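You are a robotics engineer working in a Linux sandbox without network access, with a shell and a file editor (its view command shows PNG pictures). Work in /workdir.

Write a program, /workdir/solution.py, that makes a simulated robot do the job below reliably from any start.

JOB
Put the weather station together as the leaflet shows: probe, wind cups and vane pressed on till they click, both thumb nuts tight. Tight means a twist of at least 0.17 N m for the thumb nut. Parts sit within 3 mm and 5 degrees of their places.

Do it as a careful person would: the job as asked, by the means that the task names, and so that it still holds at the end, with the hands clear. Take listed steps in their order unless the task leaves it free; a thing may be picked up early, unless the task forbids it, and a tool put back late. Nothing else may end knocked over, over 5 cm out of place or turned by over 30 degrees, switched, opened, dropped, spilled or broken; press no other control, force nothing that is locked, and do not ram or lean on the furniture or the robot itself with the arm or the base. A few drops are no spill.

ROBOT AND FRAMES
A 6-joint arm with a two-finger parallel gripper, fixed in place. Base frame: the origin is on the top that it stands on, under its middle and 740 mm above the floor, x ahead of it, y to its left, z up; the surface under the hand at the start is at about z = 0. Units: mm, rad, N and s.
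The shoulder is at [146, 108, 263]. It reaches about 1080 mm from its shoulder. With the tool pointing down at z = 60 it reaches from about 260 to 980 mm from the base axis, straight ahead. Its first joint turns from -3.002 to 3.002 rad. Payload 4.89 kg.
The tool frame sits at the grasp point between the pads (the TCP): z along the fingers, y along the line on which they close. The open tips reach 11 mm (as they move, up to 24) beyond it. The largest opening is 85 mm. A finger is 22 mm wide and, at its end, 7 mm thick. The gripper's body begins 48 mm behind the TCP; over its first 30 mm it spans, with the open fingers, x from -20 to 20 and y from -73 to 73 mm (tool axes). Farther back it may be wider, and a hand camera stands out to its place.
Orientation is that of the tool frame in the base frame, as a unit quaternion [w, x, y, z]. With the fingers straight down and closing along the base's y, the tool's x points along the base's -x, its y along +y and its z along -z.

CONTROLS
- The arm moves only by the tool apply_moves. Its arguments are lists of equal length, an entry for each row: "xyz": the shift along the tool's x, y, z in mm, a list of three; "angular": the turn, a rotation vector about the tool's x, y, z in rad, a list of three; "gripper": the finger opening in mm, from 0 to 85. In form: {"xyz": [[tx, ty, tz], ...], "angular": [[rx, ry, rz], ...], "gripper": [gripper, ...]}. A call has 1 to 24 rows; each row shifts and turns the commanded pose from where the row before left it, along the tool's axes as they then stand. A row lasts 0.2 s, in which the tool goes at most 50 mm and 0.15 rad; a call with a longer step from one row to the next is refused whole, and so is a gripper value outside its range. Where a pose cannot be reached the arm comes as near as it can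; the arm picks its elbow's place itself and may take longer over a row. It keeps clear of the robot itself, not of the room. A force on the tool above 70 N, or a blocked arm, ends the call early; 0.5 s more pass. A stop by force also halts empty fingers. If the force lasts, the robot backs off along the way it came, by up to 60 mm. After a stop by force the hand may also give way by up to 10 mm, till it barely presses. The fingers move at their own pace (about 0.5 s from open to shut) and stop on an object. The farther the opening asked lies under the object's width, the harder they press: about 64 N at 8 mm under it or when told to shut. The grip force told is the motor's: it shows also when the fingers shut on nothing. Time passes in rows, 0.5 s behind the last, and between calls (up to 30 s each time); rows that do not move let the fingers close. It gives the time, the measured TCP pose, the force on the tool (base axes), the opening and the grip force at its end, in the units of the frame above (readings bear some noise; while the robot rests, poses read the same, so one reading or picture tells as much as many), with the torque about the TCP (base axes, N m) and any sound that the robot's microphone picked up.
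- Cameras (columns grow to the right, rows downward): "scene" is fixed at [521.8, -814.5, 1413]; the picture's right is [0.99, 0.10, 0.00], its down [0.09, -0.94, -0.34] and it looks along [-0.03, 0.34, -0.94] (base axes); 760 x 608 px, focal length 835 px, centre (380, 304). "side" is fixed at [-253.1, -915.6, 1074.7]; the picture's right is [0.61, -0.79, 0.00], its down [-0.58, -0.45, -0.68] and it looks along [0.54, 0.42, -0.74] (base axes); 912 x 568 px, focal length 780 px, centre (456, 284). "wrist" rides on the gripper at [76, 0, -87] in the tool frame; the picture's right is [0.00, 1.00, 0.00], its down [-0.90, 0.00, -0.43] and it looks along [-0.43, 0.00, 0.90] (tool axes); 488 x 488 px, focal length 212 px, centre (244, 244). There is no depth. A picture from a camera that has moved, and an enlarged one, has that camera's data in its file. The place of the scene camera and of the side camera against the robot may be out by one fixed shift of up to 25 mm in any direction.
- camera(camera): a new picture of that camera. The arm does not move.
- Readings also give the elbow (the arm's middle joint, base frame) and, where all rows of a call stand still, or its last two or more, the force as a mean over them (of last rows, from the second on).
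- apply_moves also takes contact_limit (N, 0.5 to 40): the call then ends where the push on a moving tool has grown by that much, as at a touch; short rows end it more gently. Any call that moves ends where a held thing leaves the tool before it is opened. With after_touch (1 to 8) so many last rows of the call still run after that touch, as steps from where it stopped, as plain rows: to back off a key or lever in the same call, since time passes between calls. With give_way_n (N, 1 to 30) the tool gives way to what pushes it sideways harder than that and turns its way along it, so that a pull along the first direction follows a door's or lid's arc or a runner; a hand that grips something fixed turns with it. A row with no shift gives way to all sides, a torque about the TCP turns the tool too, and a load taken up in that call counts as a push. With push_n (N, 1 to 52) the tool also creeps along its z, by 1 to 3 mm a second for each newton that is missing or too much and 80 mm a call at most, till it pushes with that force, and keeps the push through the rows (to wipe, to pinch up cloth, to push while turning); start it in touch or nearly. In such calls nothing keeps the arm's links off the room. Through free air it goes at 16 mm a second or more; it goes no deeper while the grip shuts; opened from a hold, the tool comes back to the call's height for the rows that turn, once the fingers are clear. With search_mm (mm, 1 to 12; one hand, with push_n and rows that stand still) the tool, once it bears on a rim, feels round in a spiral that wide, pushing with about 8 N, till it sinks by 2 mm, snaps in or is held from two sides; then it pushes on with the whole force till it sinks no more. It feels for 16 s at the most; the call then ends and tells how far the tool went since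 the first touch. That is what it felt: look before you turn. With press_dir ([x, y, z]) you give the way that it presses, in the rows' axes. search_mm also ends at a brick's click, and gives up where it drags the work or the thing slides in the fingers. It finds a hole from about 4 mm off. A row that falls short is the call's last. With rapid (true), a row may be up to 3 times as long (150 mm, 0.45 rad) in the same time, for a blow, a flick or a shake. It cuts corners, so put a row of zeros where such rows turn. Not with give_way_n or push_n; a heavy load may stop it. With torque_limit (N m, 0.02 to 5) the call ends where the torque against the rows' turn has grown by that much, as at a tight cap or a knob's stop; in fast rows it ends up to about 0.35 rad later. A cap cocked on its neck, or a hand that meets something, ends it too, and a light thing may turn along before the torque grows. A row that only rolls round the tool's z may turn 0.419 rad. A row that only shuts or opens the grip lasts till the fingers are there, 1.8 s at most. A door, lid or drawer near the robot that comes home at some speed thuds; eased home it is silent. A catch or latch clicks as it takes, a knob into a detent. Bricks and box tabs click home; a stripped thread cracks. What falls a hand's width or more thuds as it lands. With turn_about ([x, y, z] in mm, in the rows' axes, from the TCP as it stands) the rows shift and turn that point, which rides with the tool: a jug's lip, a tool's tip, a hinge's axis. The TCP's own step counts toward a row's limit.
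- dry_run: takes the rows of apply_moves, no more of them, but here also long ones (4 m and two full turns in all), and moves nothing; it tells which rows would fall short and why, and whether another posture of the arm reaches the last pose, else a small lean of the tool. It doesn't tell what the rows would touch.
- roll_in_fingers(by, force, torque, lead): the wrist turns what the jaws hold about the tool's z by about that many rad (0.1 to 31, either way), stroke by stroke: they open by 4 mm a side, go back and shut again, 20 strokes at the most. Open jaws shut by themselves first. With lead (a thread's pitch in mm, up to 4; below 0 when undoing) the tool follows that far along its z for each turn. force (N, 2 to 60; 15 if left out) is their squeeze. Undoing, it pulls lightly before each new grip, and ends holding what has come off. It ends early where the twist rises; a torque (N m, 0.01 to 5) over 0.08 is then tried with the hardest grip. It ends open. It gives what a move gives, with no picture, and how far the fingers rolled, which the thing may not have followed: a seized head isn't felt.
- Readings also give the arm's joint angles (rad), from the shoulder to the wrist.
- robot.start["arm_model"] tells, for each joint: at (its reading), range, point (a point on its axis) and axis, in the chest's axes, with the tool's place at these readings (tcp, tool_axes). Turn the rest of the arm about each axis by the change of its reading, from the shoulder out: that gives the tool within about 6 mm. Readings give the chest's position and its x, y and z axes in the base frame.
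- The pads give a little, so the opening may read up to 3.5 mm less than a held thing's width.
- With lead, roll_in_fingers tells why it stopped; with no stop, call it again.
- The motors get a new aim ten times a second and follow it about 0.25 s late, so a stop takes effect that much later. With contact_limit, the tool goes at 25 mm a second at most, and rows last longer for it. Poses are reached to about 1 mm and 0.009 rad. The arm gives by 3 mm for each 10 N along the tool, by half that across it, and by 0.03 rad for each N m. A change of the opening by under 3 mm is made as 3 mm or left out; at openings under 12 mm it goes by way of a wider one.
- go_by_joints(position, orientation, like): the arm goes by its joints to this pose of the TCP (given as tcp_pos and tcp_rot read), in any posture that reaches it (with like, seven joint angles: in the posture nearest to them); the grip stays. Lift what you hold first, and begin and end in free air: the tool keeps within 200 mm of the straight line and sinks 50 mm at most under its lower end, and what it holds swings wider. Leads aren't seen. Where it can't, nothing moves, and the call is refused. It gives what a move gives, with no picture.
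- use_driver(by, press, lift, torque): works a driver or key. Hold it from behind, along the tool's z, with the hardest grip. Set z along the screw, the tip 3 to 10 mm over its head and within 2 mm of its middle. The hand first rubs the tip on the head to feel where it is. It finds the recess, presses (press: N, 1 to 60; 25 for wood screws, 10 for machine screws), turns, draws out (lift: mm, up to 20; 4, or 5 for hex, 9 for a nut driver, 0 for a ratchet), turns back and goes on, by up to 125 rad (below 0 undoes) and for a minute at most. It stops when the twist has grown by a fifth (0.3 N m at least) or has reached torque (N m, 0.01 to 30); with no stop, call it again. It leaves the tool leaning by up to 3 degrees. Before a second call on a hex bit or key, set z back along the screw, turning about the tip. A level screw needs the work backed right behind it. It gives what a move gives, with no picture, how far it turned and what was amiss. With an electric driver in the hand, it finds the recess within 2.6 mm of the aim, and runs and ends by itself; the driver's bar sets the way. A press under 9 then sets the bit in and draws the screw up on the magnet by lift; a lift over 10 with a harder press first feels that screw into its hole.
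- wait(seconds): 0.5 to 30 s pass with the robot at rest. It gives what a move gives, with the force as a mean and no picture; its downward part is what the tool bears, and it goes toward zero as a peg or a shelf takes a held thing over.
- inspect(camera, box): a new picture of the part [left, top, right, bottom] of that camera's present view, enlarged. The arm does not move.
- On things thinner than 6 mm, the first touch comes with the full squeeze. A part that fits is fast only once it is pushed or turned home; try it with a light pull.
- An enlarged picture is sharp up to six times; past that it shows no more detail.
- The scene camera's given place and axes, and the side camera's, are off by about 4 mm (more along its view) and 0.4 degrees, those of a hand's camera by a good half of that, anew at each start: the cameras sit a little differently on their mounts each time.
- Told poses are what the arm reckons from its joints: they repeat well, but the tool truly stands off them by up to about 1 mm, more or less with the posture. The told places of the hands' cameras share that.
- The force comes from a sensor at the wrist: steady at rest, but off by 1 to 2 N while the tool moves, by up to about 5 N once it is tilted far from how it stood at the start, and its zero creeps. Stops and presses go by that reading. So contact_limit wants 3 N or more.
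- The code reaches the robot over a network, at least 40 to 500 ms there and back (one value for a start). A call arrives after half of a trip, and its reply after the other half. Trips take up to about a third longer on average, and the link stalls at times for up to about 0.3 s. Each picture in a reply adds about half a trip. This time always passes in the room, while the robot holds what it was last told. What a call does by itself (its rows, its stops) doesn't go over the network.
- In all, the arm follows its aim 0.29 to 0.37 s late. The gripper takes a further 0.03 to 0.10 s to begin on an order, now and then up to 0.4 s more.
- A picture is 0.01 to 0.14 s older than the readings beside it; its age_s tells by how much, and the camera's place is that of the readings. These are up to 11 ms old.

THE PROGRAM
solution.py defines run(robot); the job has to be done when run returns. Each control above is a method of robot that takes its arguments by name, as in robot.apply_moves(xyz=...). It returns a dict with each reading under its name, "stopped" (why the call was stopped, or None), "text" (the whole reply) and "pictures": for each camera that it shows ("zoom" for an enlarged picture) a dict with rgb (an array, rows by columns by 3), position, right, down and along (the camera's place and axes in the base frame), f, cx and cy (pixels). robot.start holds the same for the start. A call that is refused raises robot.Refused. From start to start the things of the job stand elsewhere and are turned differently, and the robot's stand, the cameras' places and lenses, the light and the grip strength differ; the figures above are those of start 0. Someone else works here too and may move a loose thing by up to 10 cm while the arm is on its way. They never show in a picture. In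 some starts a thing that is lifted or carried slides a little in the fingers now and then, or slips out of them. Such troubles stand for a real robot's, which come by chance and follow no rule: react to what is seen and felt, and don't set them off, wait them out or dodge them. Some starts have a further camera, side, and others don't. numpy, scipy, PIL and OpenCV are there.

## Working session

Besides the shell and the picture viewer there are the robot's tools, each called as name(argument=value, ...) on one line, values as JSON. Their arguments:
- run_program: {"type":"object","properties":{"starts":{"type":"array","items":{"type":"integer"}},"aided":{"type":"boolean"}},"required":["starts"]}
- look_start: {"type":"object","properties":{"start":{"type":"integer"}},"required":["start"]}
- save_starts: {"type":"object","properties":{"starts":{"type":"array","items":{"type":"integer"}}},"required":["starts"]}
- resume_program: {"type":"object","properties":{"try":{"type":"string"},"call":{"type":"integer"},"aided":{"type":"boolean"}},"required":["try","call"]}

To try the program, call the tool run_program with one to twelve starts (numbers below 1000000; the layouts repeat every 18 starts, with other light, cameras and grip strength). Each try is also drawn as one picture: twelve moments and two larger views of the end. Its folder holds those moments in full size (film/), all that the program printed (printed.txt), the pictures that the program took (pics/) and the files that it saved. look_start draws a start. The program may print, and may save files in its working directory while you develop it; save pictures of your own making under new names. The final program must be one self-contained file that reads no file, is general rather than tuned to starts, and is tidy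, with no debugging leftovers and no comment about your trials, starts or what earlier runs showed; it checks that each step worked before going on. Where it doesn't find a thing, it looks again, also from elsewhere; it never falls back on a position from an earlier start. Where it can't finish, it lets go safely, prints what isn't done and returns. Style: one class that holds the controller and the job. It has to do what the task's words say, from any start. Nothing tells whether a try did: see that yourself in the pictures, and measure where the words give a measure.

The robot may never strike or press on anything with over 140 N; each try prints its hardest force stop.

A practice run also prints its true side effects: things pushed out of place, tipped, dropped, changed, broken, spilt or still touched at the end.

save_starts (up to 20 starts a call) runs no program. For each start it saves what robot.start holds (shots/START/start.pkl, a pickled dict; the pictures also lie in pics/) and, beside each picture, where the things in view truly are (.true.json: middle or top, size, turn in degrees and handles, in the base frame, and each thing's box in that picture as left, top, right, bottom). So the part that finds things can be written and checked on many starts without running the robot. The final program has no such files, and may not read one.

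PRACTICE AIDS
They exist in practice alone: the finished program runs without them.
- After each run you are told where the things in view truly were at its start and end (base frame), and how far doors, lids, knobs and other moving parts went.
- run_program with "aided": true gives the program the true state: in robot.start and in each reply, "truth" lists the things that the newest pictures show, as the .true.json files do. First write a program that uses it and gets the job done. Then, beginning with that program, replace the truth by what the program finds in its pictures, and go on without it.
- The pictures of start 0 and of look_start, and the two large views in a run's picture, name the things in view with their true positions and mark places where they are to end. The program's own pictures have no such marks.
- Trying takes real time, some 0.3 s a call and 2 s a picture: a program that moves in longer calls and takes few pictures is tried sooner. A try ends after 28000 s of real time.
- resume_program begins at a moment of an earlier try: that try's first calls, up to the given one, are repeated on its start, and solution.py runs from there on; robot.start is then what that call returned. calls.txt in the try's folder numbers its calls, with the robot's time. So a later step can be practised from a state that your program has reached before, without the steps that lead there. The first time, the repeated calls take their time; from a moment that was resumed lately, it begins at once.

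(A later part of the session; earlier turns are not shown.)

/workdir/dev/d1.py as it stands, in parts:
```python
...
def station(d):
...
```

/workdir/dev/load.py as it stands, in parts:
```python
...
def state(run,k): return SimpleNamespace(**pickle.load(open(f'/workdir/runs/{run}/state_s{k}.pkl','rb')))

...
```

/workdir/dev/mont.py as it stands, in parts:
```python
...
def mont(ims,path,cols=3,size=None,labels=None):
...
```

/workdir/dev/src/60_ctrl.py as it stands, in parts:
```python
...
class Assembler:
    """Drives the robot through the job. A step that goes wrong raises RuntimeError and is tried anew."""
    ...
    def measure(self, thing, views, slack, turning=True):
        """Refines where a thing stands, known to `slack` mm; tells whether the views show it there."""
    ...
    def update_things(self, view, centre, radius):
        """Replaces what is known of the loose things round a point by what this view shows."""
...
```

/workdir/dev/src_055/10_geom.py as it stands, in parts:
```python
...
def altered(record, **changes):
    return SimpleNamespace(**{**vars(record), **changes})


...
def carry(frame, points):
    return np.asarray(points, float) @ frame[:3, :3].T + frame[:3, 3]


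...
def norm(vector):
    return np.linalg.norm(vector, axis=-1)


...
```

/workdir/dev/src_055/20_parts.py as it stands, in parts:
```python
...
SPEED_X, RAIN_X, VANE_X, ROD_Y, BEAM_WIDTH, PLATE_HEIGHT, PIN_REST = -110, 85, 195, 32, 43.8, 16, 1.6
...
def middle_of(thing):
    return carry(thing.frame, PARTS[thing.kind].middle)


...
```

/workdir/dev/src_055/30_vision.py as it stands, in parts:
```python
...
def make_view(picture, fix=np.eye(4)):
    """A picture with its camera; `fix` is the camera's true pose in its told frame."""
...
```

run_program(starts=[244,245,246,247,248,249,250,251,252,253,261,262], aided=true)

```text
start 244: the program ran to its end; ended at 884 s after 512 calls; force stops 0; side effects: none; picture: runs/057_start244/film.png
truly, at the start (base frame, mm): weather station base middle [597.0, 160.0, 66.0], turned 45.0 degrees; louver plate middle [463.0, 218.0, 8.0], turned 67.0 degrees; louver plate middle [461.0, -112.0, 8.0], turned 35.0 degrees; louver plate middle [387.0, -275.0, 8.0], turned 123.0 degrees; solar lid middle [298.0, -205.0, 9.0], turned -123.0 degrees; rain funnel middle [659.0, 500.0, 30.0], turned -55.0 degrees; temperature probe middle [231.0, -211.0, 7.0], turned -171.0 degrees; thumb nut middle [673.0, -12.0, 7.0], turned 174.0 degrees; thumb nut middle [761.0, 411.0, 7.0], turned 23.0 degrees; wind cup wheel middle [790.0, 162.0, 25.0], turned 146.0 degrees; wind vane middle [879.0, 546.0, 14.0], turned -58.0 degrees; weather station leaflet middle [280.0, 358.0, 133.0], turned 55.0 degrees
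truly, at the end (base frame, mm): weather station base middle [597.0, 160.0, 66.0], turned 45.0 degrees; louver plate middle [567.0, 130.0, 64.0], turned 45.0 degrees; louver plate middle [567.0, 130.0, 80.0], turned 45.0 degrees; louver plate middle [567.0, 130.0, 96.0], turned 45.0 degrees; solar lid middle [566.0, 130.0, 113.0], turned -135.0 degrees; rain funnel middle [627.0, 190.0, 94.0], turned -130.0 degrees; temperature probe middle [567.0, 130.0, 80.0], turned -32.0 degrees; thumb nut middle [589.0, 107.0, 133.0], turned 104.0 degrees; thumb nut middle [544.0, 152.0, 133.0], turned -34.0 degrees; wind cup wheel middle [476.0, 56.0, 120.0], turned 165.0 degrees; wind vane middle [705.0, 268.0, 120.0], turned 45.0 degrees; weather station leaflet middle [279.0, 360.0, 133.0], turned 55.0 degrees
louver plate 2: it has slipped out of the fingers
louver plate 3: the plate is no longer where it was
thumb nut 1: it has slipped out of the fingers
The weather station is assembled.

start 245: the program ran to its end; ended at 612 s after 359 calls; force stops 0; side effects: none; picture: runs/057_start245/film.png
truly, at the start (base frame, mm): weather station base middle [483.0, 65.0, 66.0], turned 52.0 degrees; louver plate middle [296.0, 88.0, 8.0], turned 62.0 degrees; louver plate middle [356.0, -161.0, 8.0], turned 46.0 degrees; louver plate middle [232.0, -214.0, 8.0], turned -155.0 degrees; solar lid middle [182.0, -385.0, 9.0], turned -71.0 degrees; rain funnel middle [634.0, 275.0, 30.0], turned -107.0 degrees; temperature probe middle [474.0, -187.0, 8.0], turned -21.0 degrees; thumb nut middle [430.0, 179.0, 7.0], turned -66.0 degrees; thumb nut middle [691.0, 96.0, 7.0], turned -69.0 degrees; wind cup wheel middle [786.0, 253.0, 25.0], turned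 47.0 degrees; wind vane middle [606.0, 437.0, 14.0], turned -144.0 degrees; probe holder middle [290.0, -78.0, 12.0], turned 45.0 degrees
truly, at the end (base frame, mm): weather station base middle [483.0, 65.0, 66.0], turned 52.0 degrees; louver plate middle [457.0, 31.0, 96.0], turned 52.0 degrees; louver plate middle [457.0, 31.0, 64.0], turned 52.0 degrees; louver plate middle [457.0, 31.0, 80.0], turned -128.0 degrees; solar lid middle [456.0, 31.0, 113.0], turned 52.0 degrees; rain funnel middle [510.0, 98.0, 94.0], turned -176.0 degrees; temperature probe middle [456.0, 31.0, 81.0], turned -130.0 degrees; thumb nut middle [432.0, 51.0, 133.0], turned -103.0 degrees; thumb nut middle [482.0, 11.0, 133.0], turned -110.0 degrees; wind cup wheel middle [397.0, -44.0, 120.0], turned 52.0 degrees; wind vane middle [578.0, 184.0, 120.0], turned 51.0 degrees; weather station leaflet middle [292.0, 346.0, 133.0], turned 48.0 degrees
The weather station is assembled.

start 246: the program ran to its end; ended at 573 s after 356 calls; force stops 0; side effects: none; picture: runs/057_start246/film.png
truly, at the start (base frame, mm): weather station base middle [567.0, 131.0, 66.0], turned 46.0 degrees; louver plate middle [222.0, -8.0, 8.0], turned 118.0 degrees; louver plate middle [566.0, -51.0, 8.0], turned -31.0 degrees; louver plate middle [354.0, -136.0, 8.0], turned -40.0 degrees; solar lid middle [323.0, -288.0, 9.0], turned -134.0 degrees; rain funnel middle [533.0, 366.0, 30.0], turned 23.0 degrees; temperature probe middle [656.0, 58.0, 8.0], turned -27.0 degrees; thumb nut middle [466.0, 193.0, 7.0], turned 54.0 degrees; thumb nut middle [447.0, 256.0, 7.0], turned -175.0 degrees; wind cup wheel middle [849.0, 200.0, 25.0], turned -7.0 degrees;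 wind vane middle [963.0, 429.0, 14.0], turned -115.0 degrees; weather station leaflet middle [371.0, 422.0, 133.0], turned 45.0 degrees; probe holder middle [361.0, -7.0, 12.0], turned 45.0 degrees
truly, at the end (base frame, mm): weather station base middle [567.0, 131.0, 66.0], turned 46.0 degrees; louver plate middle [538.0, 100.0, 96.0], turned -134.0 degrees; louver plate middle [538.0, 101.0, 64.0], turned -134.0 degrees; louver plate middle [538.0, 101.0, 80.0], turned 46.0 degrees; solar lid middle [537.0, 101.0, 113.0], turned -134.0 degrees; rain funnel middle [596.0, 162.0, 94.0], turned -51.0 degrees; temperature probe middle [538.0, 101.0, 81.0], turned -134.0 degrees; thumb nut middle [514.0, 123.0, 133.0], turned 9.0 degrees; thumb nut middle [561.0, 79.0, 133.0], turned 140.0 degrees; wind cup wheel middle [465.0, 8.0, 120.0], turned -74.0 degrees; wind vane middle [672.0, 242.0, 120.0], turned 47.0 degrees; weather station leaflet middle [371.0, 422.0, 133.0], turned 45.0 degrees
The weather station is assembled.

start 247: the program ran to its end; ended at 724 s after 438 calls; force stops 0; side effects: none; picture: runs/057_start247/film.png
truly, at the start (base frame, mm): weather station base middle [567.0, 143.0, 66.0], turned 45.0 degrees; louver plate middle [273.0, -95.0, 8.0], turned 66.0 degrees; louver plate middle [629.0, 22.0, 8.0], turned 31.0 degrees; louver plate middle [417.0, -153.0, 8.0], turned -29.0 degrees; solar lid middle [250.0, -235.0, 9.0], turned 167.0 degrees; rain funnel middle [665.0, 482.0, 30.0], turned -124.0 degrees; temperature probe middle [417.0, -18.0, 8.0], turned -149.0 degrees; thumb nut middle [431.0, 235.0, 7.0], turned 9.0 degrees; thumb nut middle [741.0, 118.0, 7.0], turned -131.0 degrees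; wind cup wheel middle [786.0, 326.0, 25.0], turned 56.0 degrees; wind vane middle [933.0, 414.0, 14.0], turned -169.0 degrees; probe holder middle [361.0, -7.0, 12.0], turned 45.0 degrees
truly, at the end (base frame, mm): weather station base middle [567.0, 143.0, 66.0], turned 45.0 degrees; louver plate middle [538.0, 114.0, 80.0], turned 45.0 degrees; louver plate middle [538.0, 113.0, 64.0], turned -135.0 degrees; louver plate middle [538.0, 113.0, 96.0], turned 45.0 degrees; solar lid middle [538.0, 114.0, 113.0], turned -135.0 degrees; rain funnel middle [598.0, 174.0, 94.0], turned 161.0 degrees; temperature probe middle [537.0, 113.0, 80.0], turned -157.0 degrees; thumb nut middle [515.0, 136.0, 133.0], turned -69.0 degrees; thumb nut middle [560.0, 91.0, 133.0], turned -177.0 degrees; wind cup wheel middle [469.0, 45.0, 120.0], turned 45.0 degrees; wind vane middle [675.0, 251.0, 120.0], turned 44.0 degrees; weather station leaflet middle [305.0, 339.0, 133.0], turned 45.0 degrees
louver plate 2: the plate is no longer where it was
The weather station is assembled.

start 248: the program ran to its end; ended at 697 s after 405 calls; force stops 0; side effects: none; picture: runs/057_start248/film.png
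truly, at the start (base frame, mm): weather station base middle [315.0, 490.0, 66.0], turned 91.0 degrees; louver plate middle [442.0, 395.0, 8.0], turned -51.0 degrees; louver plate middle [395.0, 224.0, 8.0], turned 179.0 degrees; louver plate middle [165.0, 444.0, 8.0], turned -14.0 degrees; solar lid middle [414.0, 96.0, 9.0], turned -86.0 degrees; rain funnel middle [460.0, 633.0, 30.0], turned -161.0 degrees; temperature probe middle [317.0, 210.0, 8.0], turned 51.0 degrees; thumb nut middle [420.0, 528.0, 7.0], turned 119.0 degrees; thumb nut middle [475.0, 482.0, 7.0], turned -91.0 degrees; wind cup wheel middle [322.0, 828.0, 25.0], turned -174.0 degrees; wind vane middle [168.0, 911.0, 14.0], turned 141.0 degrees
truly, at the end (base frame, mm): weather station base middle [314.0, 490.0, 66.0], turned 91.0 degrees; louver plate middle [315.0, 448.0, 64.0], turned -89.0 degrees; louver plate middle [315.0, 448.0, 96.0], turned 91.0 degrees; louver plate middle [315.0, 447.0, 80.0], turned -89.0 degrees; solar lid middle [315.0, 447.0, 113.0], turned -89.0 degrees; rain funnel middle [313.0, 533.0, 94.0], turned -100.0 degrees; temperature probe middle [315.0, 447.0, 80.0], turned 53.0 degrees; thumb nut middle [347.0, 448.0, 133.0], turned 121.0 degrees; thumb nut middle [283.0, 447.0, 133.0], turned -149.0 degrees; wind cup wheel middle [306.0, 330.0, 120.0], turned -148.0 degrees; wind vane middle [311.0, 642.0, 120.0], turned 91.0 degrees
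probe: the probe is no longer where it was
The weather station is assembled.

start 249: the program ran to its end; ended at 676 s after 424 calls; force stops 0; side effects: none; picture: runs/057_start249/film.png
truly, at the start (base frame, mm): weather station base middle [297.0, -462.0, 66.0], turned 90.0 degrees; louver plate middle [260.0, -844.0, 8.0], turned 82.0 degrees; louver plate middle [413.0, -599.0, 8.0], turned 12.0 degrees; louver plate middle [410.0, -772.0, 8.0], turned 41.0 degrees; solar lid middle [250.0, -927.0, 9.0], turned -91.0 degrees; rain funnel middle [155.0, -401.0, 30.0], turned -151.0 degrees; temperature probe middle [490.0, -591.0, 8.0], turned 9.0 degrees; thumb nut middle [163.0, -521.0, 7.0], turned -50.0 degrees; thumb nut middle [438.0, -446.0, 7.0], turned -12.0 degrees; wind cup wheel middle [449.0, -290.0, 25.0], turned -8.0 degrees; wind vane middle [363.0, -71.0, 14.0], turned 141.0 degrees; weather station leaflet middle [-9.0, -518.0, 133.0], turned 91.0 degrees
truly, at the end (base frame, mm): weather station base middle [297.0, -462.0, 66.0], turned 90.0 degrees; louver plate middle [298.0, -504.0, 80.0], turned 90.0 degrees; louver plate middle [298.0, -504.0, 64.0], turned 91.0 degrees; louver plate middle [298.0, -504.0, 96.0], turned 90.0 degrees; solar lid middle [298.0, -504.0, 113.0], turned -89.0 degrees; rain funnel middle [297.0, -420.0, 94.0], turned 179.0 degrees; temperature probe middle [297.0, -504.0, 80.0], turned 90.0 degrees; thumb nut middle [329.0, -504.0, 133.0], turned -49.0 degrees; thumb nut middle [265.0, -504.0, 133.0], turned -42.0 degrees; wind cup wheel middle [310.0, -621.0, 120.0], turned -29.0 degrees; wind vane middle [296.0, -309.0, 120.0], turned 90.0 degrees; weather station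 leaflet middle [-9.0, -518.0, 133.0], turned 91.0 degrees
The weather station is assembled.

start 250: the program ran to its end; ended at 701 s after 389 calls; force stops 0; side effects: none; picture: runs/057_start250/film.png
truly, at the start (base frame, mm): weather station base middle [497.0, 143.0, 66.0], turned 45.0 degrees; louver plate middle [281.0, 117.0, 8.0], turned 108.0 degrees; louver plate middle [419.0, -115.0, 8.0], turned -168.0 degrees; louver plate middle [264.0, -135.0, 8.0], turned 63.0 degrees; solar lid middle [225.0, -300.0, 9.0], turned 125.0 degrees; rain funnel middle [656.0, 372.0, 30.0], turned -129.0 degrees; temperature probe middle [424.0, 249.0, 8.0], turned 168.0 degrees; thumb nut middle [510.0, 323.0, 7.0], turned -4.0 degrees; thumb nut middle [508.0, 34.0, 7.0], turned -75.0 degrees; wind cup wheel middle [762.0, 296.0, 25.0], turned 157.0 degrees; wind vane middle [817.0, 483.0, 14.0], turned -33.0 degrees; weather station leaflet middle [224.0, 345.0, 133.0], turned 41.0 degrees
truly, at the end (base frame, mm): weather station base middle [497.0, 143.0, 66.0], turned 45.0 degrees; louver plate middle [467.0, 114.0, 96.0], turned 45.0 degrees; louver plate middle [467.0, 114.0, 64.0], turned -135.0 degrees; louver plate middle [467.0, 113.0, 80.0], turned 45.0 degrees; solar lid middle [467.0, 114.0, 113.0], turned -135.0 degrees; rain funnel middle [527.0, 173.0, 94.0], turned -114.0 degrees; temperature probe middle [467.0, 113.0, 80.0], turned 68.0 degrees; thumb nut middle [489.0, 91.0, 133.0], turned -78.0 degrees; thumb nut middle [444.0, 136.0, 133.0], turned -90.0 degrees; wind cup wheel middle [376.0, 39.0, 120.0], turned 165.0 degrees; wind vane middle [605.0, 251.0, 120.0], turned 45.0 degrees
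The weather station is assembled.

start 251: the program ran to its end; ended at 813 s after 420 calls; force stops 0; side effects: none; picture: runs/057_start251/film.png
truly, at the start (base frame, mm): weather station base middle [578.0, 155.0, 66.0], turned 50.0 degrees; louver plate middle [279.0, -91.0, 8.0], turned -52.0 degrees; louver plate middle [538.0, -57.0, 8.0], turned 119.0 degrees; louver plate middle [437.0, -167.0, 8.0], turned 147.0 degrees; solar lid middle [220.0, -235.0, 9.0], turned 141.0 degrees; rain funnel middle [789.0, 201.0, 30.0], turned 60.0 degrees; temperature probe middle [356.0, 73.0, 8.0], turned 115.0 degrees; thumb nut middle [453.0, 291.0, 7.0], turned 10.0 degrees; thumb nut middle [663.0, 96.0, 7.0], turned 41.0 degrees; wind cup wheel middle [870.0, 533.0, 25.0], turned -33.0 degrees; wind vane middle [811.0, 393.0, 14.0], turned 145.0 degrees; probe holder middle [361.0, -7.0, 12.0], turned 45.0 degrees; weather station leaflet middle [347.0, 410.0, 133.0], turned 50.0 degrees
truly, at the end (base frame, mm): weather station base middle [578.0, 155.0, 66.0], turned 50.0 degrees; louver plate middle [551.0, 123.0, 96.0], turned 50.0 degrees; louver plate middle [551.0, 123.0, 64.0], turned 50.0 degrees; louver plate middle [550.0, 122.0, 80.0], turned -130.0 degrees; solar lid middle [551.0, 123.0, 113.0], turned -130.0 degrees; rain funnel middle [606.0, 188.0, 94.0], turned 110.0 degrees; temperature probe middle [551.0, 123.0, 80.0], turned -131.0 degrees; thumb nut middle [526.0, 143.0, 133.0], turned -60.0 degrees; thumb nut middle [575.0, 102.0, 133.0], turned -60.0 degrees; wind cup wheel middle [466.0, 41.0, 120.0], turned 170.0 degrees; wind vane middle [676.0, 272.0, 120.0], turned 49.0 degrees; weather station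 leaflet middle [347.0, 410.0, 133.0], turned 50.0 degrees
The weather station is assembled.

start 252: the program ran to its end; ended at 632 s after 391 calls; force stops 0; side effects: none; picture: runs/057_start252/film.png
truly, at the start (base frame, mm): weather station base middle [503.0, -250.0, 66.0], turned 0.0 degrees; louver plate middle [368.0, -141.0, 8.0], turned 107.0 degrees; louver plate middle [238.0, -333.0, 8.0], turned 13.0 degrees; louver plate middle [126.0, -351.0, 8.0], turned 126.0 degrees; solar lid middle [338.0, -370.0, 9.0], turned 165.0 degrees; rain funnel middle [812.0, -251.0, 30.0], turned 124.0 degrees; temperature probe middle [96.0, -292.0, 8.0], turned -34.0 degrees; thumb nut middle [481.0, -134.0, 7.0], turned -12.0 degrees; thumb nut middle [575.0, -434.0, 7.0], turned -162.0 degrees; wind cup wheel middle [756.0, -392.0, 25.0], turned 178.0 degrees; wind vane middle [908.0, -117.0, 14.0], turned 15.0 degrees; weather station leaflet middle [553.0, 37.0, 133.0], turned -7.0 degrees; probe holder middle [250.0, -210.0, 12.0], turned 0.0 degrees
truly, at the end (base frame, mm): weather station base middle [503.0, -250.0, 66.0], turned 0.0 degrees; louver plate middle [460.0, -250.0, 96.0], turned 0.0 degrees; louver plate middle [460.0, -251.0, 64.0], turned 0.0 degrees; louver plate middle [461.0, -250.0, 80.0], turned -180.0 degrees; solar lid middle [460.0, -250.0, 113.0], turned 180.0 degrees; rain funnel middle [546.0, -250.0, 94.0], turned 124.0 degrees; temperature probe middle [460.0, -250.0, 80.0], turned -177.0 degrees; thumb nut middle [460.0, -282.0, 133.0], turned -10.0 degrees; thumb nut middle [460.0, -218.0, 133.0], turned -161.0 degrees; wind cup wheel middle [343.0, -262.0, 120.0], turned -120.0 degrees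; wind vane middle [655.0, -250.0, 120.0], turned 0.0 degrees; weather station leaflet middle [553.0, 37.0, 133.0], turned -7.0 degrees
The weather station is assembled.

start 253: the program ran to its end; ended at 612 s after 389 calls; force stops 0; side effects: none; picture: runs/057_start253/film.png
truly, at the start (base frame, mm): weather station base middle [477.0, -229.0, 66.0], turned 175.0 degrees; louver plate middle [792.0, -264.0, 8.0], turned -87.0 degrees; louver plate middle [717.0, 28.0, 8.0], turned 122.0 degrees; louver plate middle [851.0, -12.0, 8.0], turned -25.0 degrees; solar lid middle [955.0, 16.0, 9.0], turned 11.0 degrees; rain funnel middle [363.0, -97.0, 30.0], turned -173.0 degrees; temperature probe middle [696.0, -183.0, 8.0], turned 147.0 degrees; thumb nut middle [618.0, 47.0, 7.0], turned 18.0 degrees; thumb nut middle [549.0, -53.0, 7.0], turned -97.0 degrees; wind cup wheel middle [368.0, 21.0, 25.0], turned 87.0 degrees; wind vane middle [185.0, -307.0, 14.0], turned 77.0 degrees; weather station leaflet middle [517.0, -421.0, 133.0], turned -177.0 degrees; probe holder middle [750.0, -140.0, 12.0], turned 180.0 degrees
truly, at the end (base frame, mm): weather station base middle [476.0, -229.0, 66.0], turned 175.0 degrees; louver plate middle [519.0, -233.0, 80.0], turned 175.0 degrees; louver plate middle [519.0, -232.0, 64.0], turned -4.0 degrees; louver plate middle [518.0, -233.0, 96.0], turned 175.0 degrees; solar lid middle [518.0, -232.0, 113.0], turned -5.0 degrees; rain funnel middle [434.0, -225.0, 94.0], turned 121.0 degrees; temperature probe middle [519.0, -232.0, 80.0], turned 175.0 degrees; thumb nut middle [522.0, -201.0, 133.0], turned -47.0 degrees; thumb nut middle [516.0, -264.0, 133.0], turned -160.0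 degrees; wind cup wheel middle [636.0, -231.0, 120.0], turned 55.0 degrees; wind vane middle [325.0, -215.0, 120.0], turned 175.0 degrees; weather station leaflet middle [517.0, -421.0, 133.0], turned -177.0 degrees
The weather station is assembled.

start 261: the program ran to its end; ended at 1046 s after 555 calls; force stops 0; side effects: none; picture: runs/057_start261/film.png
truly, at the start (base frame, mm): weather station base middle [511.0, 78.0, 66.0], turned 44.0 degrees; louver plate middle [196.0, -58.0, 8.0], turned 39.0 degrees; louver plate middle [483.0, -115.0, 8.0], turned -15.0 degrees; louver plate middle [178.0, -402.0, 8.0], turned 76.0 degrees; solar lid middle [220.0, -268.0, 9.0], turned 56.0 degrees; rain funnel middle [520.0, 279.0, 30.0], turned -23.0 degrees; temperature probe middle [391.0, -43.0, 8.0], turned -148.0 degrees; thumb nut middle [283.0, -222.0, 7.0], turned -144.0 degrees; thumb nut middle [367.0, 120.0, 7.0], turned -51.0 degrees; wind cup wheel middle [887.0, 329.0, 25.0], turned 22.0 degrees; wind vane middle [756.0, 412.0, 14.0], turned 12.0 degrees; weather station leaflet middle [276.0, 298.0, 133.0], turned 56.0 degrees
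truly, at the end (base frame, mm): weather station base middle [537.0, 103.0, 66.0], turned 44.0 degrees; louver plate middle [507.0, 74.0, 96.0], turned 44.0 degrees; louver plate middle [507.0, 74.0, 64.0], turned 44.0 degrees; louver plate middle [506.0, 74.0, 80.0], turned 44.0 degrees; solar lid middle [507.0, 73.0, 113.0], turned -136.0 degrees; rain funnel middle [568.0, 133.0, 94.0], turned 21.0 degrees; temperature probe middle [506.0, 74.0, 80.0], turned -131.0 degrees; thumb nut middle [528.0, 51.0, 133.0], turned -103.0 degrees; thumb nut middle [484.0, 97.0, 133.0], turned -94.0 degrees; wind cup wheel middle [437.0, 7.0, 120.0], turned 44.0 degrees; wind vane middle [647.0, 209.0, 120.0], turned 43.0 degrees; weather station leaflet middle [275.0, 298.0, 133.0], turned 56.0 degrees
probe: no loose probe is to be seen
solar lid: it has slipped out of the fingers
The weather station is assembled.

start 262: the program ran to its end; ended at 718 s after 431 calls; force stops 0; side effects: none; picture: runs/057_start262/film.png
truly, at the start (base frame, mm): weather station base middle [597.0, 160.0, 66.0], turned 45.0 degrees; louver plate middle [463.0, 218.0, 8.0], turned 67.0 degrees; louver plate middle [461.0, -112.0, 8.0], turned 35.0 degrees; louver plate middle [387.0, -275.0, 8.0], turned 123.0 degrees; solar lid middle [298.0, -205.0, 9.0], turned -123.0 degrees; rain funnel middle [659.0, 500.0, 30.0], turned -55.0 degrees; temperature probe middle [231.0, -211.0, 7.0], turned -171.0 degrees; thumb nut middle [673.0, -12.0, 7.0], turned 174.0 degrees; thumb nut middle [761.0, 411.0, 7.0], turned 23.0 degrees; wind cup wheel middle [790.0, 162.0, 25.0], turned 146.0 degrees; wind vane middle [879.0, 546.0, 14.0], turned -58.0 degrees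; weather station leaflet middle [280.0, 358.0, 133.0], turned 55.0 degrees
truly, at the end (base frame, mm): weather station base middle [597.0, 160.0, 66.0], turned 45.0 degrees; louver plate middle [568.0, 129.0, 64.0], turned 45.0 degrees; louver plate middle [566.0, 129.0, 96.0], turned 45.0 degrees; louver plate middle [567.0, 129.0, 80.0], turned -135.0 degrees; solar lid middle [567.0, 129.0, 113.0], turned -135.0 degrees; rain funnel middle [627.0, 190.0, 94.0], turned -100.0 degrees; temperature probe middle [567.0, 130.0, 80.0], turned -32.0 degrees; thumb nut middle [590.0, 107.0, 133.0], turned -139.0 degrees; thumb nut middle [544.0, 152.0, 133.0], turned -21.0 degrees; wind cup wheel middle [476.0, 55.0, 120.0], turned 165.0 degrees; wind vane middle [705.0, 268.0, 120.0], turned 46.0 degrees; weather station leaflet middle [281.0, 357.0, 133.0], turned 55.0 degrees
solar lid: the lid is no longer where it was
The weather station is assembled.
```

```bash
cd /workdir; python3 dev/sm.py 57 261 244 | cut -c1-700; grep -h "  held" runs/057*/log.txt | python3 -c "
import sys,re,numpy as np
from collections import defaultdict
D=defaultdict(list)
for l in sys.stdin:
    v=[float(x) for x in re.findall(r'-?\d+\.?\d*',l)]; D[l.split()[1]].append(v)
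for k,v in D.items():
    v=np.array(v); e=np.linalg.norm(v[:,1:3],axis=1); print(k,len(v),'score min',v[:,0].min(),'xy err',np.percentile(e,[50,90,100]).round(1),'z',np.percentile(v[:,3],[0,50,100]),'lean err',np.abs(v[:,4]-v[:,5]).max().round(1))
"; for f in runs/057*/log.txt; do grep -c "^>check_station" $f; done | tr '\n' ' '; grep -h TRUTH runs/057*/log.txt
```

```text
== 057_start244
 fin.22 SURVEY fin.83 .71 CALIBRATE cal.78 reg.67 fin.94 station [567.3 130.1 0.2] 45.03  t167
probe#25: .87 leaflet [282.2 357. ] 55.3 .89 .90 h.99 L17 PUT_DOWN .87 .83 h.63 L40 | .75 h.79 h.24 H [0.3 0.2 7.2] SNAP f19 among 0.82 lean 0.2 seen [0.1 -0.1 57. ] -90.0 lean 0.2 [0] t130
1#84: 1 .99 h.96 L0 | .81 h.86 h.27 H [0.2 -0. 0.2] 1 seen [0.3 -0. 56. ] 0.2 t56
2#114: .99 .99 h.98 L0 | [it has slipped out of the fingers') tcp [ 464. -138. 69.] F [ 0.6 -0.1] RECOVER .64 f32 among 0.52 lean 0.0 f34 among 0.52 lean 0.0 .59 h.75 L0 | .82 h.82 h.27 H [-0.2 -0.1 0.1] 1 seen [-0.3 -0.2 72. ] 0.0 t115
3#167: SURVEY f42 among 0.85 lean 180.0 f44 among 0.85 lean 180.0 .99 h.88 L55 PUT_DOWN f48 among 0.98 lean 0.0 f50 among 0.98 lean 0.0 .00 [the plate is no longer where it was') tcp [ 476. -152. 67.] F [0.8 0.6] RECOVER .75 f54 among 0.87 lean 0.0 f56 among 0.87 lean 0.0 1 h.92 L0 | .83 h.78 h.17 H [-0.3 0.7 -0.3] .98 seen [0.3 -0.6 88. ] -179.9 t161
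lid#245: .95 .93 h.93 L0 | .74 h.81 h.80 H [-0.2 0.2 -0.3] .99 seen [-0. 0.3 104. ] 0.0 t38
1#273: .79 .94 [it has slipped out of the fingers') tcp [674. -11. 74.] F [1.1 0. 0.7]] RECOVER .78 f74 among 0.77 lean 0.0 f76 among 0.76 lean 0.0 .96 h1 L0 | .82 h1 h.22 H [0.3 -0.1 0. ] .90 seen [-0.1 -32. 125.7] -120.0 t79
2#326: f84 among 0.92 lean 0.0 f86 among 0.91 lean 0.0 .96 h1 L0 | .81 h.98 h.31 H [-0. -0.1 -0.2] .72 seen [0.1 32.3 125.7] -90.0 t70
funnel#358: .96 .99 h.99 L0 | .71 h.82 h.25 H [-0.2 0.1 0. ] 1 seen [84.9 0.1 64. ] -120.0 t45
cups#387: .84 .80 h.80 L0 | .70 h.78 h.31 H [0.3 0. 1.7] f106 among 0.81 lean 0.0 seen [-110. 0.3 96.6] -0.2 fast False PRESS_HOME top 1.04 SNAP f107 among 0.8 lean 0.0 seen [-109.8 -0.2 95. ] -0.2 t93
vane#435: .83 MAKE_WAY .78 leaflet [309.5 399.7] 54.9 .84 .71 h.63 L42 | .54 h.78 h.57 H [0.1 0.3 1.5] f116 among 0.82 lean 0.0 seen [194.8 0. 96.6] 0.2 fast False PRESS_HOME top 1.24 SNAP f117 among 0.8 lean 0.0 seen [195.1 -0.1 95. ] 0.2 t126 .78 leaflet [308.3 399.7] 55.0 .88 leaflet [280.3 359. ] 54.7 TRUTH []
== 057_start261
 fin.82 .79 leaflet [277.8 295.7] 55.8 .80 leaflet [321.3 360. ] 55.9 SURVEY .69 CALIBRATE cal.77 reg.63 station [481.1 48.8 0.6] 44.08  t180
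probe#37: SURVEY .35 [no loose probe is to be seen') tcp [797. 484. 190.] F [ 0.3 -1.1 0. ]] RECOVER .68 .95 MAKE_WAY UNCOVER .81 f13 among 0.81 lean 0.0 CALIBRATE cal.74 .91 .96 h.96 L53 | .84 h.99 h.26 H [0. -0. 6.1] SNAP f24 among 0.76 lean 0.3 seen [0.3 -0.1 57. ] 90.0 lean 0.3 [0] t334
1#152: .99 1 h.99 L0 | .89 h.83 h.57 H [0.2 -0.1 -0.2] .98 seen [0.1 0.2 56. ] -179.6 t55
2#186: 1 .98 h.87 L0 | .78 h.86 h.25 H [-0. 0.6 -0.2] 1 seen [-0. 0.6 72. ] -0.2 t54
3#221: .96 .99 h.98 L32 PUT_DOWN .97 .99 h.90 L0 | .78 h.79 h.63 H [0.3 -0.5 -0.4] .95 seen [0.3 -0.3 88. ] -0.2 t60
lid#264: .97 .94 h.91 L0 | [it has slipped out of the fingers') tcp [492. -4. 200.] F [-0.3 -1.6 0] RECOVER .66 f54 among 0.18 lean 180.0 f56 among 0.16 lean 180.0 f58 among 0.35 lean 173.1 f60 among 0.2 lean 180.0 SURVEY f62 among 0.91 lean 178.7 f64 among 0.91 lean 178.7 .99 h.87 L55 PUT_DOWN f68 among 0.96 lean 0.0 f70 among 0.96 lean 0.0 .93 h.88 L1 | .85 h.89 h.21 H [-0. -0.5 -0.8] .95 seen [-0. -0.5 104. ] -0.1 t215
1#355: .86 .86 h.77 L0 | .87 h.77 h.80 H [-0.7 0.4 0.2] .68 seen [-0.4 -32.1 125.7] -0.0 t48
2#384: .80 .93 h.99 L0 | .84 h.98 h.60 H [-0.1 -0. -0.5] .77 seen [-0.2 32.5 125.7] -90.0 t40
funnel#414: .92 .98 h.92 L0 | .84 h.96 h.81 H [0.2 0. -0.1] .98 seen [85.2 -0.3 64. ] -0.0 t39
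cups#439: .84 .85 h.75 L6 | .67 h.70 h.25 H [0.5 0.1 1.1] f104 among 0.78 lean 0.0 seen [-109.9 0.3 96.6] -0.3 fast False PRESS_HOME top 1.0 SNAP f105 among 0.79 lean 0.0 seen [-110. -0.1 95. ] -0.3 t118
vane#495: .68 .78 h.85 L54 | .77 h.78 h.74 H [-0. -0.3 0.9] f112 among 0.72 lean 0.0 seen [194.9 0. 96.6] -0.9 fast False PRESS_HOME top 1.02 SNAP f113 among 0.72 lean 0.0 seen [194.7 -0.1 95. ] -0.9 t102 .94 leaflet [320.5 359.5] 55.7 .86 leaflet [276.3 295.8] 55.8 TRUTH []
probe 28 score min 0.58 xy err [1.  1.6 2. ] z [-0.7  0.5  1.3] lean err 0.7
plate 75 score min 0.7 xy err [0.8 1.2 1.4] z [-1.   0.5  1.4] lean err 1.2
lid 26 score min 0.72 xy err [0.7 1.2 1.3] z [-1.3   0.25  1.3 ] lean err 0.9
nut 48 score min 0.75 xy err [0.8 1.3 1.4] z [-1.5  0.1  1.3] lean err 1.0
funnel 24 score min 0.67 xy err [0.9 1.3 1.5] z [-1.7  0.3  1. ] lean err 0.5
wheel 24 score min 0.65 xy err [14.  14.5 14.8] z [-1.2  0.3  1.7] lean err 0.7
vane 32 score min 0.59 xy err [0.9 1.6 2.2] z [-1.2  0.3  1. ] lean err 1.3
11 10 10 10 10 11 10 11 11 10 11 10 TRUTH []
TRUTH [('probe', 2)]
TRUTH [('probe', 1)]
TRUTH []
TRUTH []
TRUTH []
TRUTH []
TRUTH [('probe', 1)]
TRUTH []
TRUTH []
TRUTH []
TRUTH []
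```

```bash
cd /workdir; cat dev/src/40_detect.py; sed -n '/STATE s0/,/STATE s1/p' runs/057_start261/log.txt | cut -c1-220 | head -70; grep "  station" runs/057_start261/log.txt
```

```text
# ---------------------------------------------------------------- finding things by colour and outline

def blank_out(view, spheres, solids):
    """Marks the pixels that these balls and solids cover as showing nothing of use."""
    for ball, pixel in zip(spheres, project(view, spheres[:, :3])):
        depth = (ball[:3] - view.frame[:3, 3]) @ view.frame[:3, 2]
        if depth > ball[3]:
            cv2.circle(view.shown, tuple(pixel.astype(int)), int(ball[3] * view.f / depth), 0, -1)
    for body in solids:
        points = corners(body)
        depths = carry(inverse(view.frame), points)[:, 2:] - 30
        ahead = depths[:, 0] > 0
        if ahead.any():
            shares = depths[ahead, None] / (depths[ahead, None] - depths[~ahead])
            cuts = points[ahead, None] + shares * (points[~ahead] - points[ahead, None])
            pixels = project(view, np.vstack([points[ahead], cuts.reshape(-1, 3)]))
            cv2.fillConvexPoly(view.shown, cv2.convexHull(pixels.astype(np.int32)), 0)


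def colour_maps(view):
    """Which pixels have each of the parts' colours, judged against the blue table round them."""
    image = cv2.GaussianBlur(view.rgb.astype(np.float32), (0, 0), .6) + 6
    red, green, blue = cv2.split(image)
    warmth, hue = (red - blue) / (red + blue), (green - blue) / np.maximum(red - blue, 1)
    bare = (warmth < -.16) & (blue > green) & (view.shown > 0)
    if bare.mean() < .01:
        bare = warmth <= np.percentile(warmth, 5)
    bare &= blue > .6 * np.percentile(blue[bare], 60)
    usual = np.median(image[bare], 0)
    for _ in range(3):
        weight = bare.astype(np.float32)
        table = ((cv2.blur(image * weight[..., None], (81, 81)) + .02 * usual)
                 / (cv2.blur(weight, (81, 81))[..., None] + .02))
        redder, greener, light = cv2.split(image / table)
        tint = np.log(redder / light)
        bare = (tint < .14) & (warmth < -.08) & (light > .65) & (view.shown > 0)
    grey = (warmth > -.22) & (warmth < .07) & (tint > .17)
    white = grey & (greener > 1.15)
    black = (light < .52) & (warmth < .1) & (red < .42 * table[..., 2])
    maps = {"shown": view.shown > 0, "table": (tint < .2) & (warmth < -.08) & ~black, "black": black, "white": white,
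            "collar": white, "dark": ~white & (light < .9), "bore": ~white & (light < .7),
            "paper": grey & (red > .42 * table[..., 2]),
            "steel": (warmth < .1) & (tint > .15), "cell": ~white & (warmth < -.08),
            "red": (warmth > .12) & (hue < .17), "orange": (warmth > .06) & (hue > .17) & (hue < .62),
            "brass": (warmth > .045) & (hue > .55) & (hue < 1.6)}
    return {name: mask * view.shown for name, mask in maps.items()}


def overhead(view, maps, centre, radius, pixel):
    """The colour maps as a camera at the same place would see them looking straight down."""
    eye = view.frame[:3, 3]
    size = int(2 * radius / pixel)
    top = SimpleNamespace(frame=pose(eye, X * PI), f=eye[2] / pixel, pixel=pixel,
                          centre=size / 2 + (eye[:2] - centre[:2]) * (1, -1) / pixel)
    ground = back_project(top, np.stack(np.meshgrid(np.arange(size), np.arange(size)), -1), 0)
    source = project(view, ground).astype(np.float32)
    blur = max(.3, .4 * pixel * view.f / norm(eye - centre))
    top.maps = {name: cv2.remap(cv2.GaussianBlur(mask, (0, 0), blur), source, None, cv2.INTER_LINEAR)
                for name, mask in maps.items()}
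    return top


def template(top, kind, frame):
    """The regions of each colour that a part covers, and the table round it; with their upper left pixel."""
    shape = PARTS[kind].shape
    hulls = carry(frame, PARTS[kind].hulls)
    outlines = project(top, hulls)
    ring = int(np.clip(PARTS[kind].radius / 7, 7, 30) / top.pixel)
    low = np.floor(outlines.min((0, 1))).astype(int) - ring - 2
    high = np.ceil(outlines.max((0, 1))).astype(int) + ring + 3
    names = sorted({body.colour for body in shape if body.colour})
    canvas = np.zeros(np.minimum(high - low, 400)[::-1], np.uint8)
    for k in np.argsort(hulls[..., 2].max(1).round(1), kind="stable"):
        label = 2 + names.index(shape[k].colour) if shape[k].colour else 1
        cv2.fillConvexPoly(canvas, cv2.convexHull(((outlines[k] - low) * 16).astype(np.int32)), label, shift=4)
    away = cv2.distanceTransform((canvas == 0).astype(np.uint8), cv2.DIST_L2, 3)
    regions = {name: canvas == 2 + k for k, name in enumerate(names)}
    regions["table"] = (away > 0) & (away <= ring)
    return {name: mask.astype(np.float32) for name, mask in regions.items() if mask.any()}, low


def slide_template(top, kind, frame, reach):
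    """The best score of a part shifted by up to `reach` mm on the table, and its pose there."""
    regions, low = template(top, kind, frame)
    colour, span = PARTS[kind].colour, int(reach / top.pixel) + 1
    if colour not in regions or "table" not in regions:
        return 0., frame
    size = tuple(int(n) + 2 * span for n in regions["table"].shape[::-1])

    def share(name, region):
        window = cv2.warpAffine(top.maps[name], np.c_[np.eye(2), span - low], size)
        return np.clip(cv2.matchTemplate(window, region, cv2.TM_CCORR) / region.sum(), 0, 1)

    ring = regions.pop("table")
    shown = np.maximum(share("shown", ring), .5)
    score = np.minimum(share("table", ring) / shown / .6, 1) * np.maximum(1 - share(colour, ring) / shown, 0) ** 1.5
    for name, region in regions.items():
        shown = share("shown", region)
        agrees = share(name, region) / np.maximum(shown, .6)
        score = score * (agrees * (.85 + .15 * shown) if name == colour else .3 + .7 * agrees)
    row, column = np.unravel_index(score.argmax(), score.shape)
    shift = np.array([column - span, span - row, 0]) * top.pixel
    return score[row, column], pose(shift * (1 - carry(frame, PARTS[kind].middle)[2] / top.frame[2, 3])) @ frame


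def seeds(top, kind, count, least_shown):
    """Places where the part's colour is dense and there is table round it, as far as that is shown."""
    model = PARTS[kind]
    size = int(model.radius / top.pixel) | 1
    lure = cv2.GaussianBlur(top.maps[model.colour], (0, 0), size / 2.5)
    table, shown = (cv2.blur(top.maps[name], (3 * size, 3 * size)) for name in ("table", "shown"))
    lure *= (table / np.maximum(shown, least_shown)) ** (1 if kind == "leaflet" else 3)
    for _ in range(count):
        _, best, _, spot = cv2.minMaxLoc(lure)
        if best < .012:
            return
        yield back_project(top, spot, carry(model.rests[0], model.middle)[2])
        cv2.circle(lure, spot, size, 0, -1)


def best_pose(top, kind, rests, spot, suits):
    """The score and pose of the best way in which a part can lie near this spot."""
    model = PARTS[kind]

    def turned(frame, angle):
        pivot = pose(carry(frame, model.middle))
        return pivot @ spin(Z, angle) @ inverse(pivot) @ frame

    def best_of(frames, reach):
        return max((slide_template(top, kind, frame, reach) for frame in frames if suits(frame)),
                   key=lambda result: result[0], default=(0, None))

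    frames = []
    for rest in rests:
        start = pose(spot * (1, 1, 0)) @ centred(model, rest)
        period = model.period if abs(rest[2, 2]) > .99 else 2 * PI
        frames += [turned(start, angle) for angle in np.arange(0, max(period, .1), PI / 12)]
    score, frame = best_of(frames, .6 * model.radius)
    for step in (.09, .03):
        if score > .2 and len(frames) > 1:
            score, frame = best_of([turned(frame, k * step) for k in range(-2, 3)], 2 * step * model.radius)
    return score, frame


def outline(view, thing):
    """The pixels that a thing covers in a view."""
    mask = np.zeros(view.shown.shape, np.uint8)
    for body, points in zip(PARTS[thing.kind].shape, project(view, carry(thing.frame, PARTS[thing.kind].hulls))):
        if body.colour:
            cv2.fillConvexPoly(mask, cv2.convexHull(points.round().astype(np.int32)), 1)
    return mask > 0


def detect(view, kinds, centre, radius, suits=lambda frame: True, fallen=None, floor=0):
    """The things of these kinds that a view shows within `radius` of a point, best first.

    They stand at the height `floor`; above the table, any other colour counts as their ground.
    """
    maps, tops, found, kept = colour_maps(view), {}, [], []
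    view = altered(view, frame=raised(view.frame, -floor))
    if floor > ALOFT:
        maps["table"] = maps["shown"] - maps[PARTS[fallen].colour]
    for kind in kinds:
        pixel = {"leaflet": 8, "station": 4}.get(kind, 2.5 if PARTS[kind].radius > 40 else 1.5)
        if pixel not in tops:
            tops[pixel] = overhead(view, maps, centre, radius + 50 * pixel, pixel)
        rests = PARTS[kind].rests + PARTS[kind].falls * (kind == fallen)
        for spot in seeds(tops[pixel], kind, 14 if kind in ("probe", fallen) else 9, .2 if kind == fallen else 1):
            if norm((spot - centre)[:2]) < radius + PARTS[kind].radius:
                score, frame = best_pose(tops[pixel], kind, rests, spot, suits)
                if .25 < score < .6:
                    again = best_pose(tops[pixel], kind, rests, carry(frame, PARTS[kind].middle), suits)
                    score, frame = again if again[0] > score + .1 else (score, frame)
                if score > .38:
                    found.append(thing_at(kind, frame, score))
    claimed = np.zeros(view.shown.shape, bool)
    for thing in sorted(found, key=lambda thing: -thing.score):
        mask = outline(view, thing)
        if (mask & claimed).sum() < .15 * mask.sum():
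            claimed |= mask
            kept.append(thing)
    return [altered(thing, frame=raised(thing.frame, floor)) for thing in kept if norm((middle_of(thing) - centre)[:2]) < radius]
STATE s0 call 37
>fit probe #37
>find probe #37
>survey #37
  fit9 measure 0.35 [2.01 0.28 0.  ] [ 0.     0.    -0.107] 
!find RuntimeError('no loose probe is to be seen') tcp [797. 484. 190.] F [ 0.3 -1.1  0. ]
>recover probe #81
  fit10 measure 0.68 [0.2  0.96 0.  ] [-0.     0.    -0.001] 
>find probe #86
  fit11 measure 0.95 [ 2.72 -2.05  0.  ] [0.    0.    0.014] 
  at [391. -43.   8.] r 334.0
>make_way probe probe #89
>uncover probe #89
>slide_station  #89
>slide station    #89
  fit12 measure 0.81 [-4.13 -3.37  0.  ] [ 0.     0.    -0.004] 
  fit13 among 0.81 [0. 0. 0.] [] 
  among 0.81 lean 0.0
>calibrate #99
  fit17 calibrate 0.74 [-0.31 -0.18  0.16] [ 0.    -0.     0.001] [ 1.173  0.926 -3.835  0.001 -0.002  0.002]
>find probe #117
  fit18 measure 0.91 [ 1.08 -0.58  0.  ] [-0.    -0.    -0.015] 
  at [391. -42.   8.] r 334.0
>pick probe  #121
  fit19 measure 0.96 [ 0.05 -0.56  0.  ] [0.    0.    0.001] 
  fit20 refit 0.96 [-0.18  0.11  0.26] [-0.004  0.001  0.008] 
  held probe 0.96 err [ 0.6 -0.5  0.5] lean 90.1 90
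  width 14.9 lean 53.0
>set_on probe  #136
>check_station probe  #136
  fit21 measure 0.84 [ 0.12 -0.1  -0.  ] [-0.  0.  0.] 
  fit22 refit 0.99 [-1.04  0.08 -0.06] [ 0.002  0.023 -0.004] 
  fit23 refit 0.26 [-0.  0. -0.] [-0.  0.  0.] 
  held probe 0.99 err [1.  0.6 0.7] lean 1.7 2
  height [ 0.  -0.   6.1]
  #147 t364.9 apply_moves {} z[493.8, 61.3, 89.9] F[-2.2, -3.4, 11.8] T[0.15, 0.15, 0.16] w14.9 stop=None {'heard': 'snap'}
>check_part probe #150
  fit24 among 0.76 [0. 0. 0.] [] 
  among 0.76 lean 0.3
  seen [ 0.3 -0.1 57. ] 90.0 lean 0.3 [0] fast True
  real 334
STATE s1 call 152
  station [481.1  48.8   0.6] 44.08 [('funnel', [524.0, 275.0], 0.84), ('nut', [282.0, -220.0], 0.82), ('holder', [318.0, -85.0], 0.8), ('vane', [758.0, 409.0], 0.79), ('nut', [368.0, 122.0], 0.74), ('wheel', [878.0, 318.0], 0.72), ('lid', [218.0, -266.0], 0.72), ('plate', [198.0, -55.0], 0.67), ('plate', [175.0, -400.0], 0.66), ('plate', [481.0, -114.0], 0.63), ('leaflet', [323.0, 359.0], 0.8)]
```

```bash
cd /workdir; ls runs/057_start261/pics | head -50 | tr '\n' ' '; python3 - <<'EOF'
import sys,glob,cv2; sys.path.insert(0,'/workdir/dev'); from mont import mont
d='/workdir/runs/057_start261/'
fs=[f for f in sorted(glob.glob(d+'pics/*.png')) if 37<=int(f.split('/')[-1][:3])<=90 and 'scene' not in f]
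print(fs)
ims=[cv2.imread(f) for f in fs[:5]+fs[-2:]]+[cv2.imread(d+'fit009.jpg'),cv2.imread(d+'fit011.jpg')]
mont([i[...,::-1] for i in ims],'/workdir/dev/view/a.png',3,420)
EOF
```

```text
000_scene.json 000_scene.png 000_side.json 000_side.png 000_wrist.json 000_wrist.png 002_scene.json 002_scene.png 004_wrist.json 004_wrist.png 017_wrist.json 017_wrist.png 018_scene.json 018_scene.png 022_scene.json 022_scene.png 025_wrist.json 025_wrist.png 028_zoom.json 028_zoom.png 030_zoom.json 030_zoom.png 033_zoom.json 033_zoom.png 035_zoom.json 035_zoom.png 038_zoom.json 038_zoom.png 040_zoom.json 040_zoom.png 043_zoom.json 043_zoom.png 045_zoom.json 045_zoom.png 048_zoom.json 048_zoom.png 049_scene.json 049_scene.png 053_scene.json 053_scene.png 057_wrist.json 057_wrist.png 058_zoom.json 058_zoom.png 063_wrist.json 063_wrist.png 065_wrist.json 065_wrist.png 068_wrist.json 068_wrist.png ['/workdir/runs/057_start261/pics/038_zoom.png', '/workdir/runs/057_start261/pics/040_zoom.png', '/workdir/runs/057_start261/pics/043_zoom.png', '/workdir/runs/057_start261/pics/045_zoom.png', '/workdir/runs/057_start261/pics/048_zoom.png', '/workdir/runs/057_start261/pics/057_wrist.png', '/workdir/runs/057_start261/pics/058_zoom.png', '/workdir/runs/057_start261/pics/063_wrist.png', '/workdir/runs/057_start261/pics/065_wrist.png', '/workdir/runs/057_start261/pics/068_wrist.png', '/workdir/runs/057_start261/pics/070_wrist.png', '/workdir/runs/057_start261/pics/072_wrist.png', '/workdir/runs/057_start261/pics/075_wrist.png', '/workdir/runs/057_start261/pics/078_wrist.png', '/workdir/runs/057_start261/pics/081_wrist.png', '/workdir/runs/057_start261/pics/083_wrist.png', '/workdir/runs/057_start261/pics/086_wrist.png', '/workdir/runs/057_start261/pics/088_wrist.png']
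```

View /workdir/dev/view/a.png

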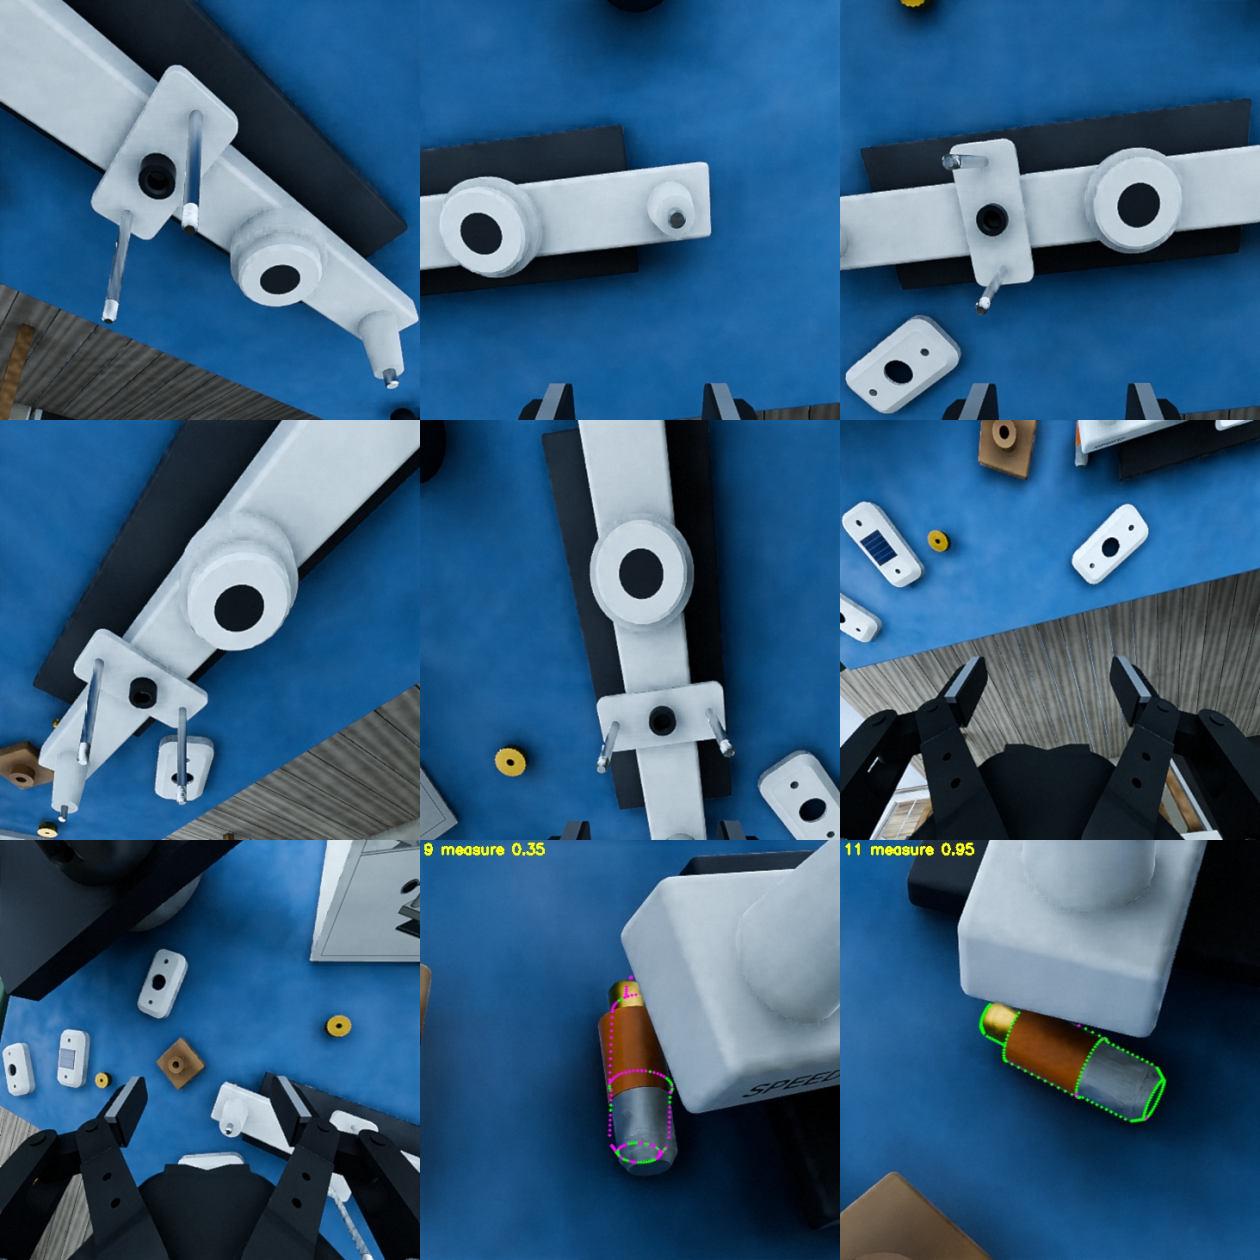

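```bash
cd /workdir; cat > /tmp/t.py <<'EOF'
exec(open('/workdir/dev/load.py').read())
run='057_start261'; S=state(run,0); A=Assembler.__new__(Assembler); vars(A).update(vars(S))
def pic(n):
    f=f'/workdir/runs/{run}/pics/{n}'; p=json.load(open(f+'.json')); p['rgb']=cv2.imread(f+'.png')[...,::-1].copy(); return make_view(p,A.fixes['wrist'])
v=pic('057_wrist'); z=pic('058_zoom')
pt=carry(A.station.frame,X*(SPEED_X-16))
F=[t for t in A.update_things(v,pt,190) if t.kind=='probe']
for t in F:
    print(middle_of(t),t.score)
    for sl in (3,5,7,10):
        u=altered(t); t0=time.time(); print(sl,A.measure(u,[z],sl),round(u.score,2),middle_of(u).round(1),round(time.time()-t0,2))
EOF
python3 /tmp/t.py
```

```text
[389.3690693  -39.6194169    8.14640567] 0.6362283
3 False 0.35 [389.4 -39.6   8.1] 0.05
5 True 0.91 [391.4 -43.1   8.1] 0.06
7 True 0.91 [391.4 -43.1   8.1] 0.05
10 True 0.91 [391.4 -43.1   8.1] 0.06
```

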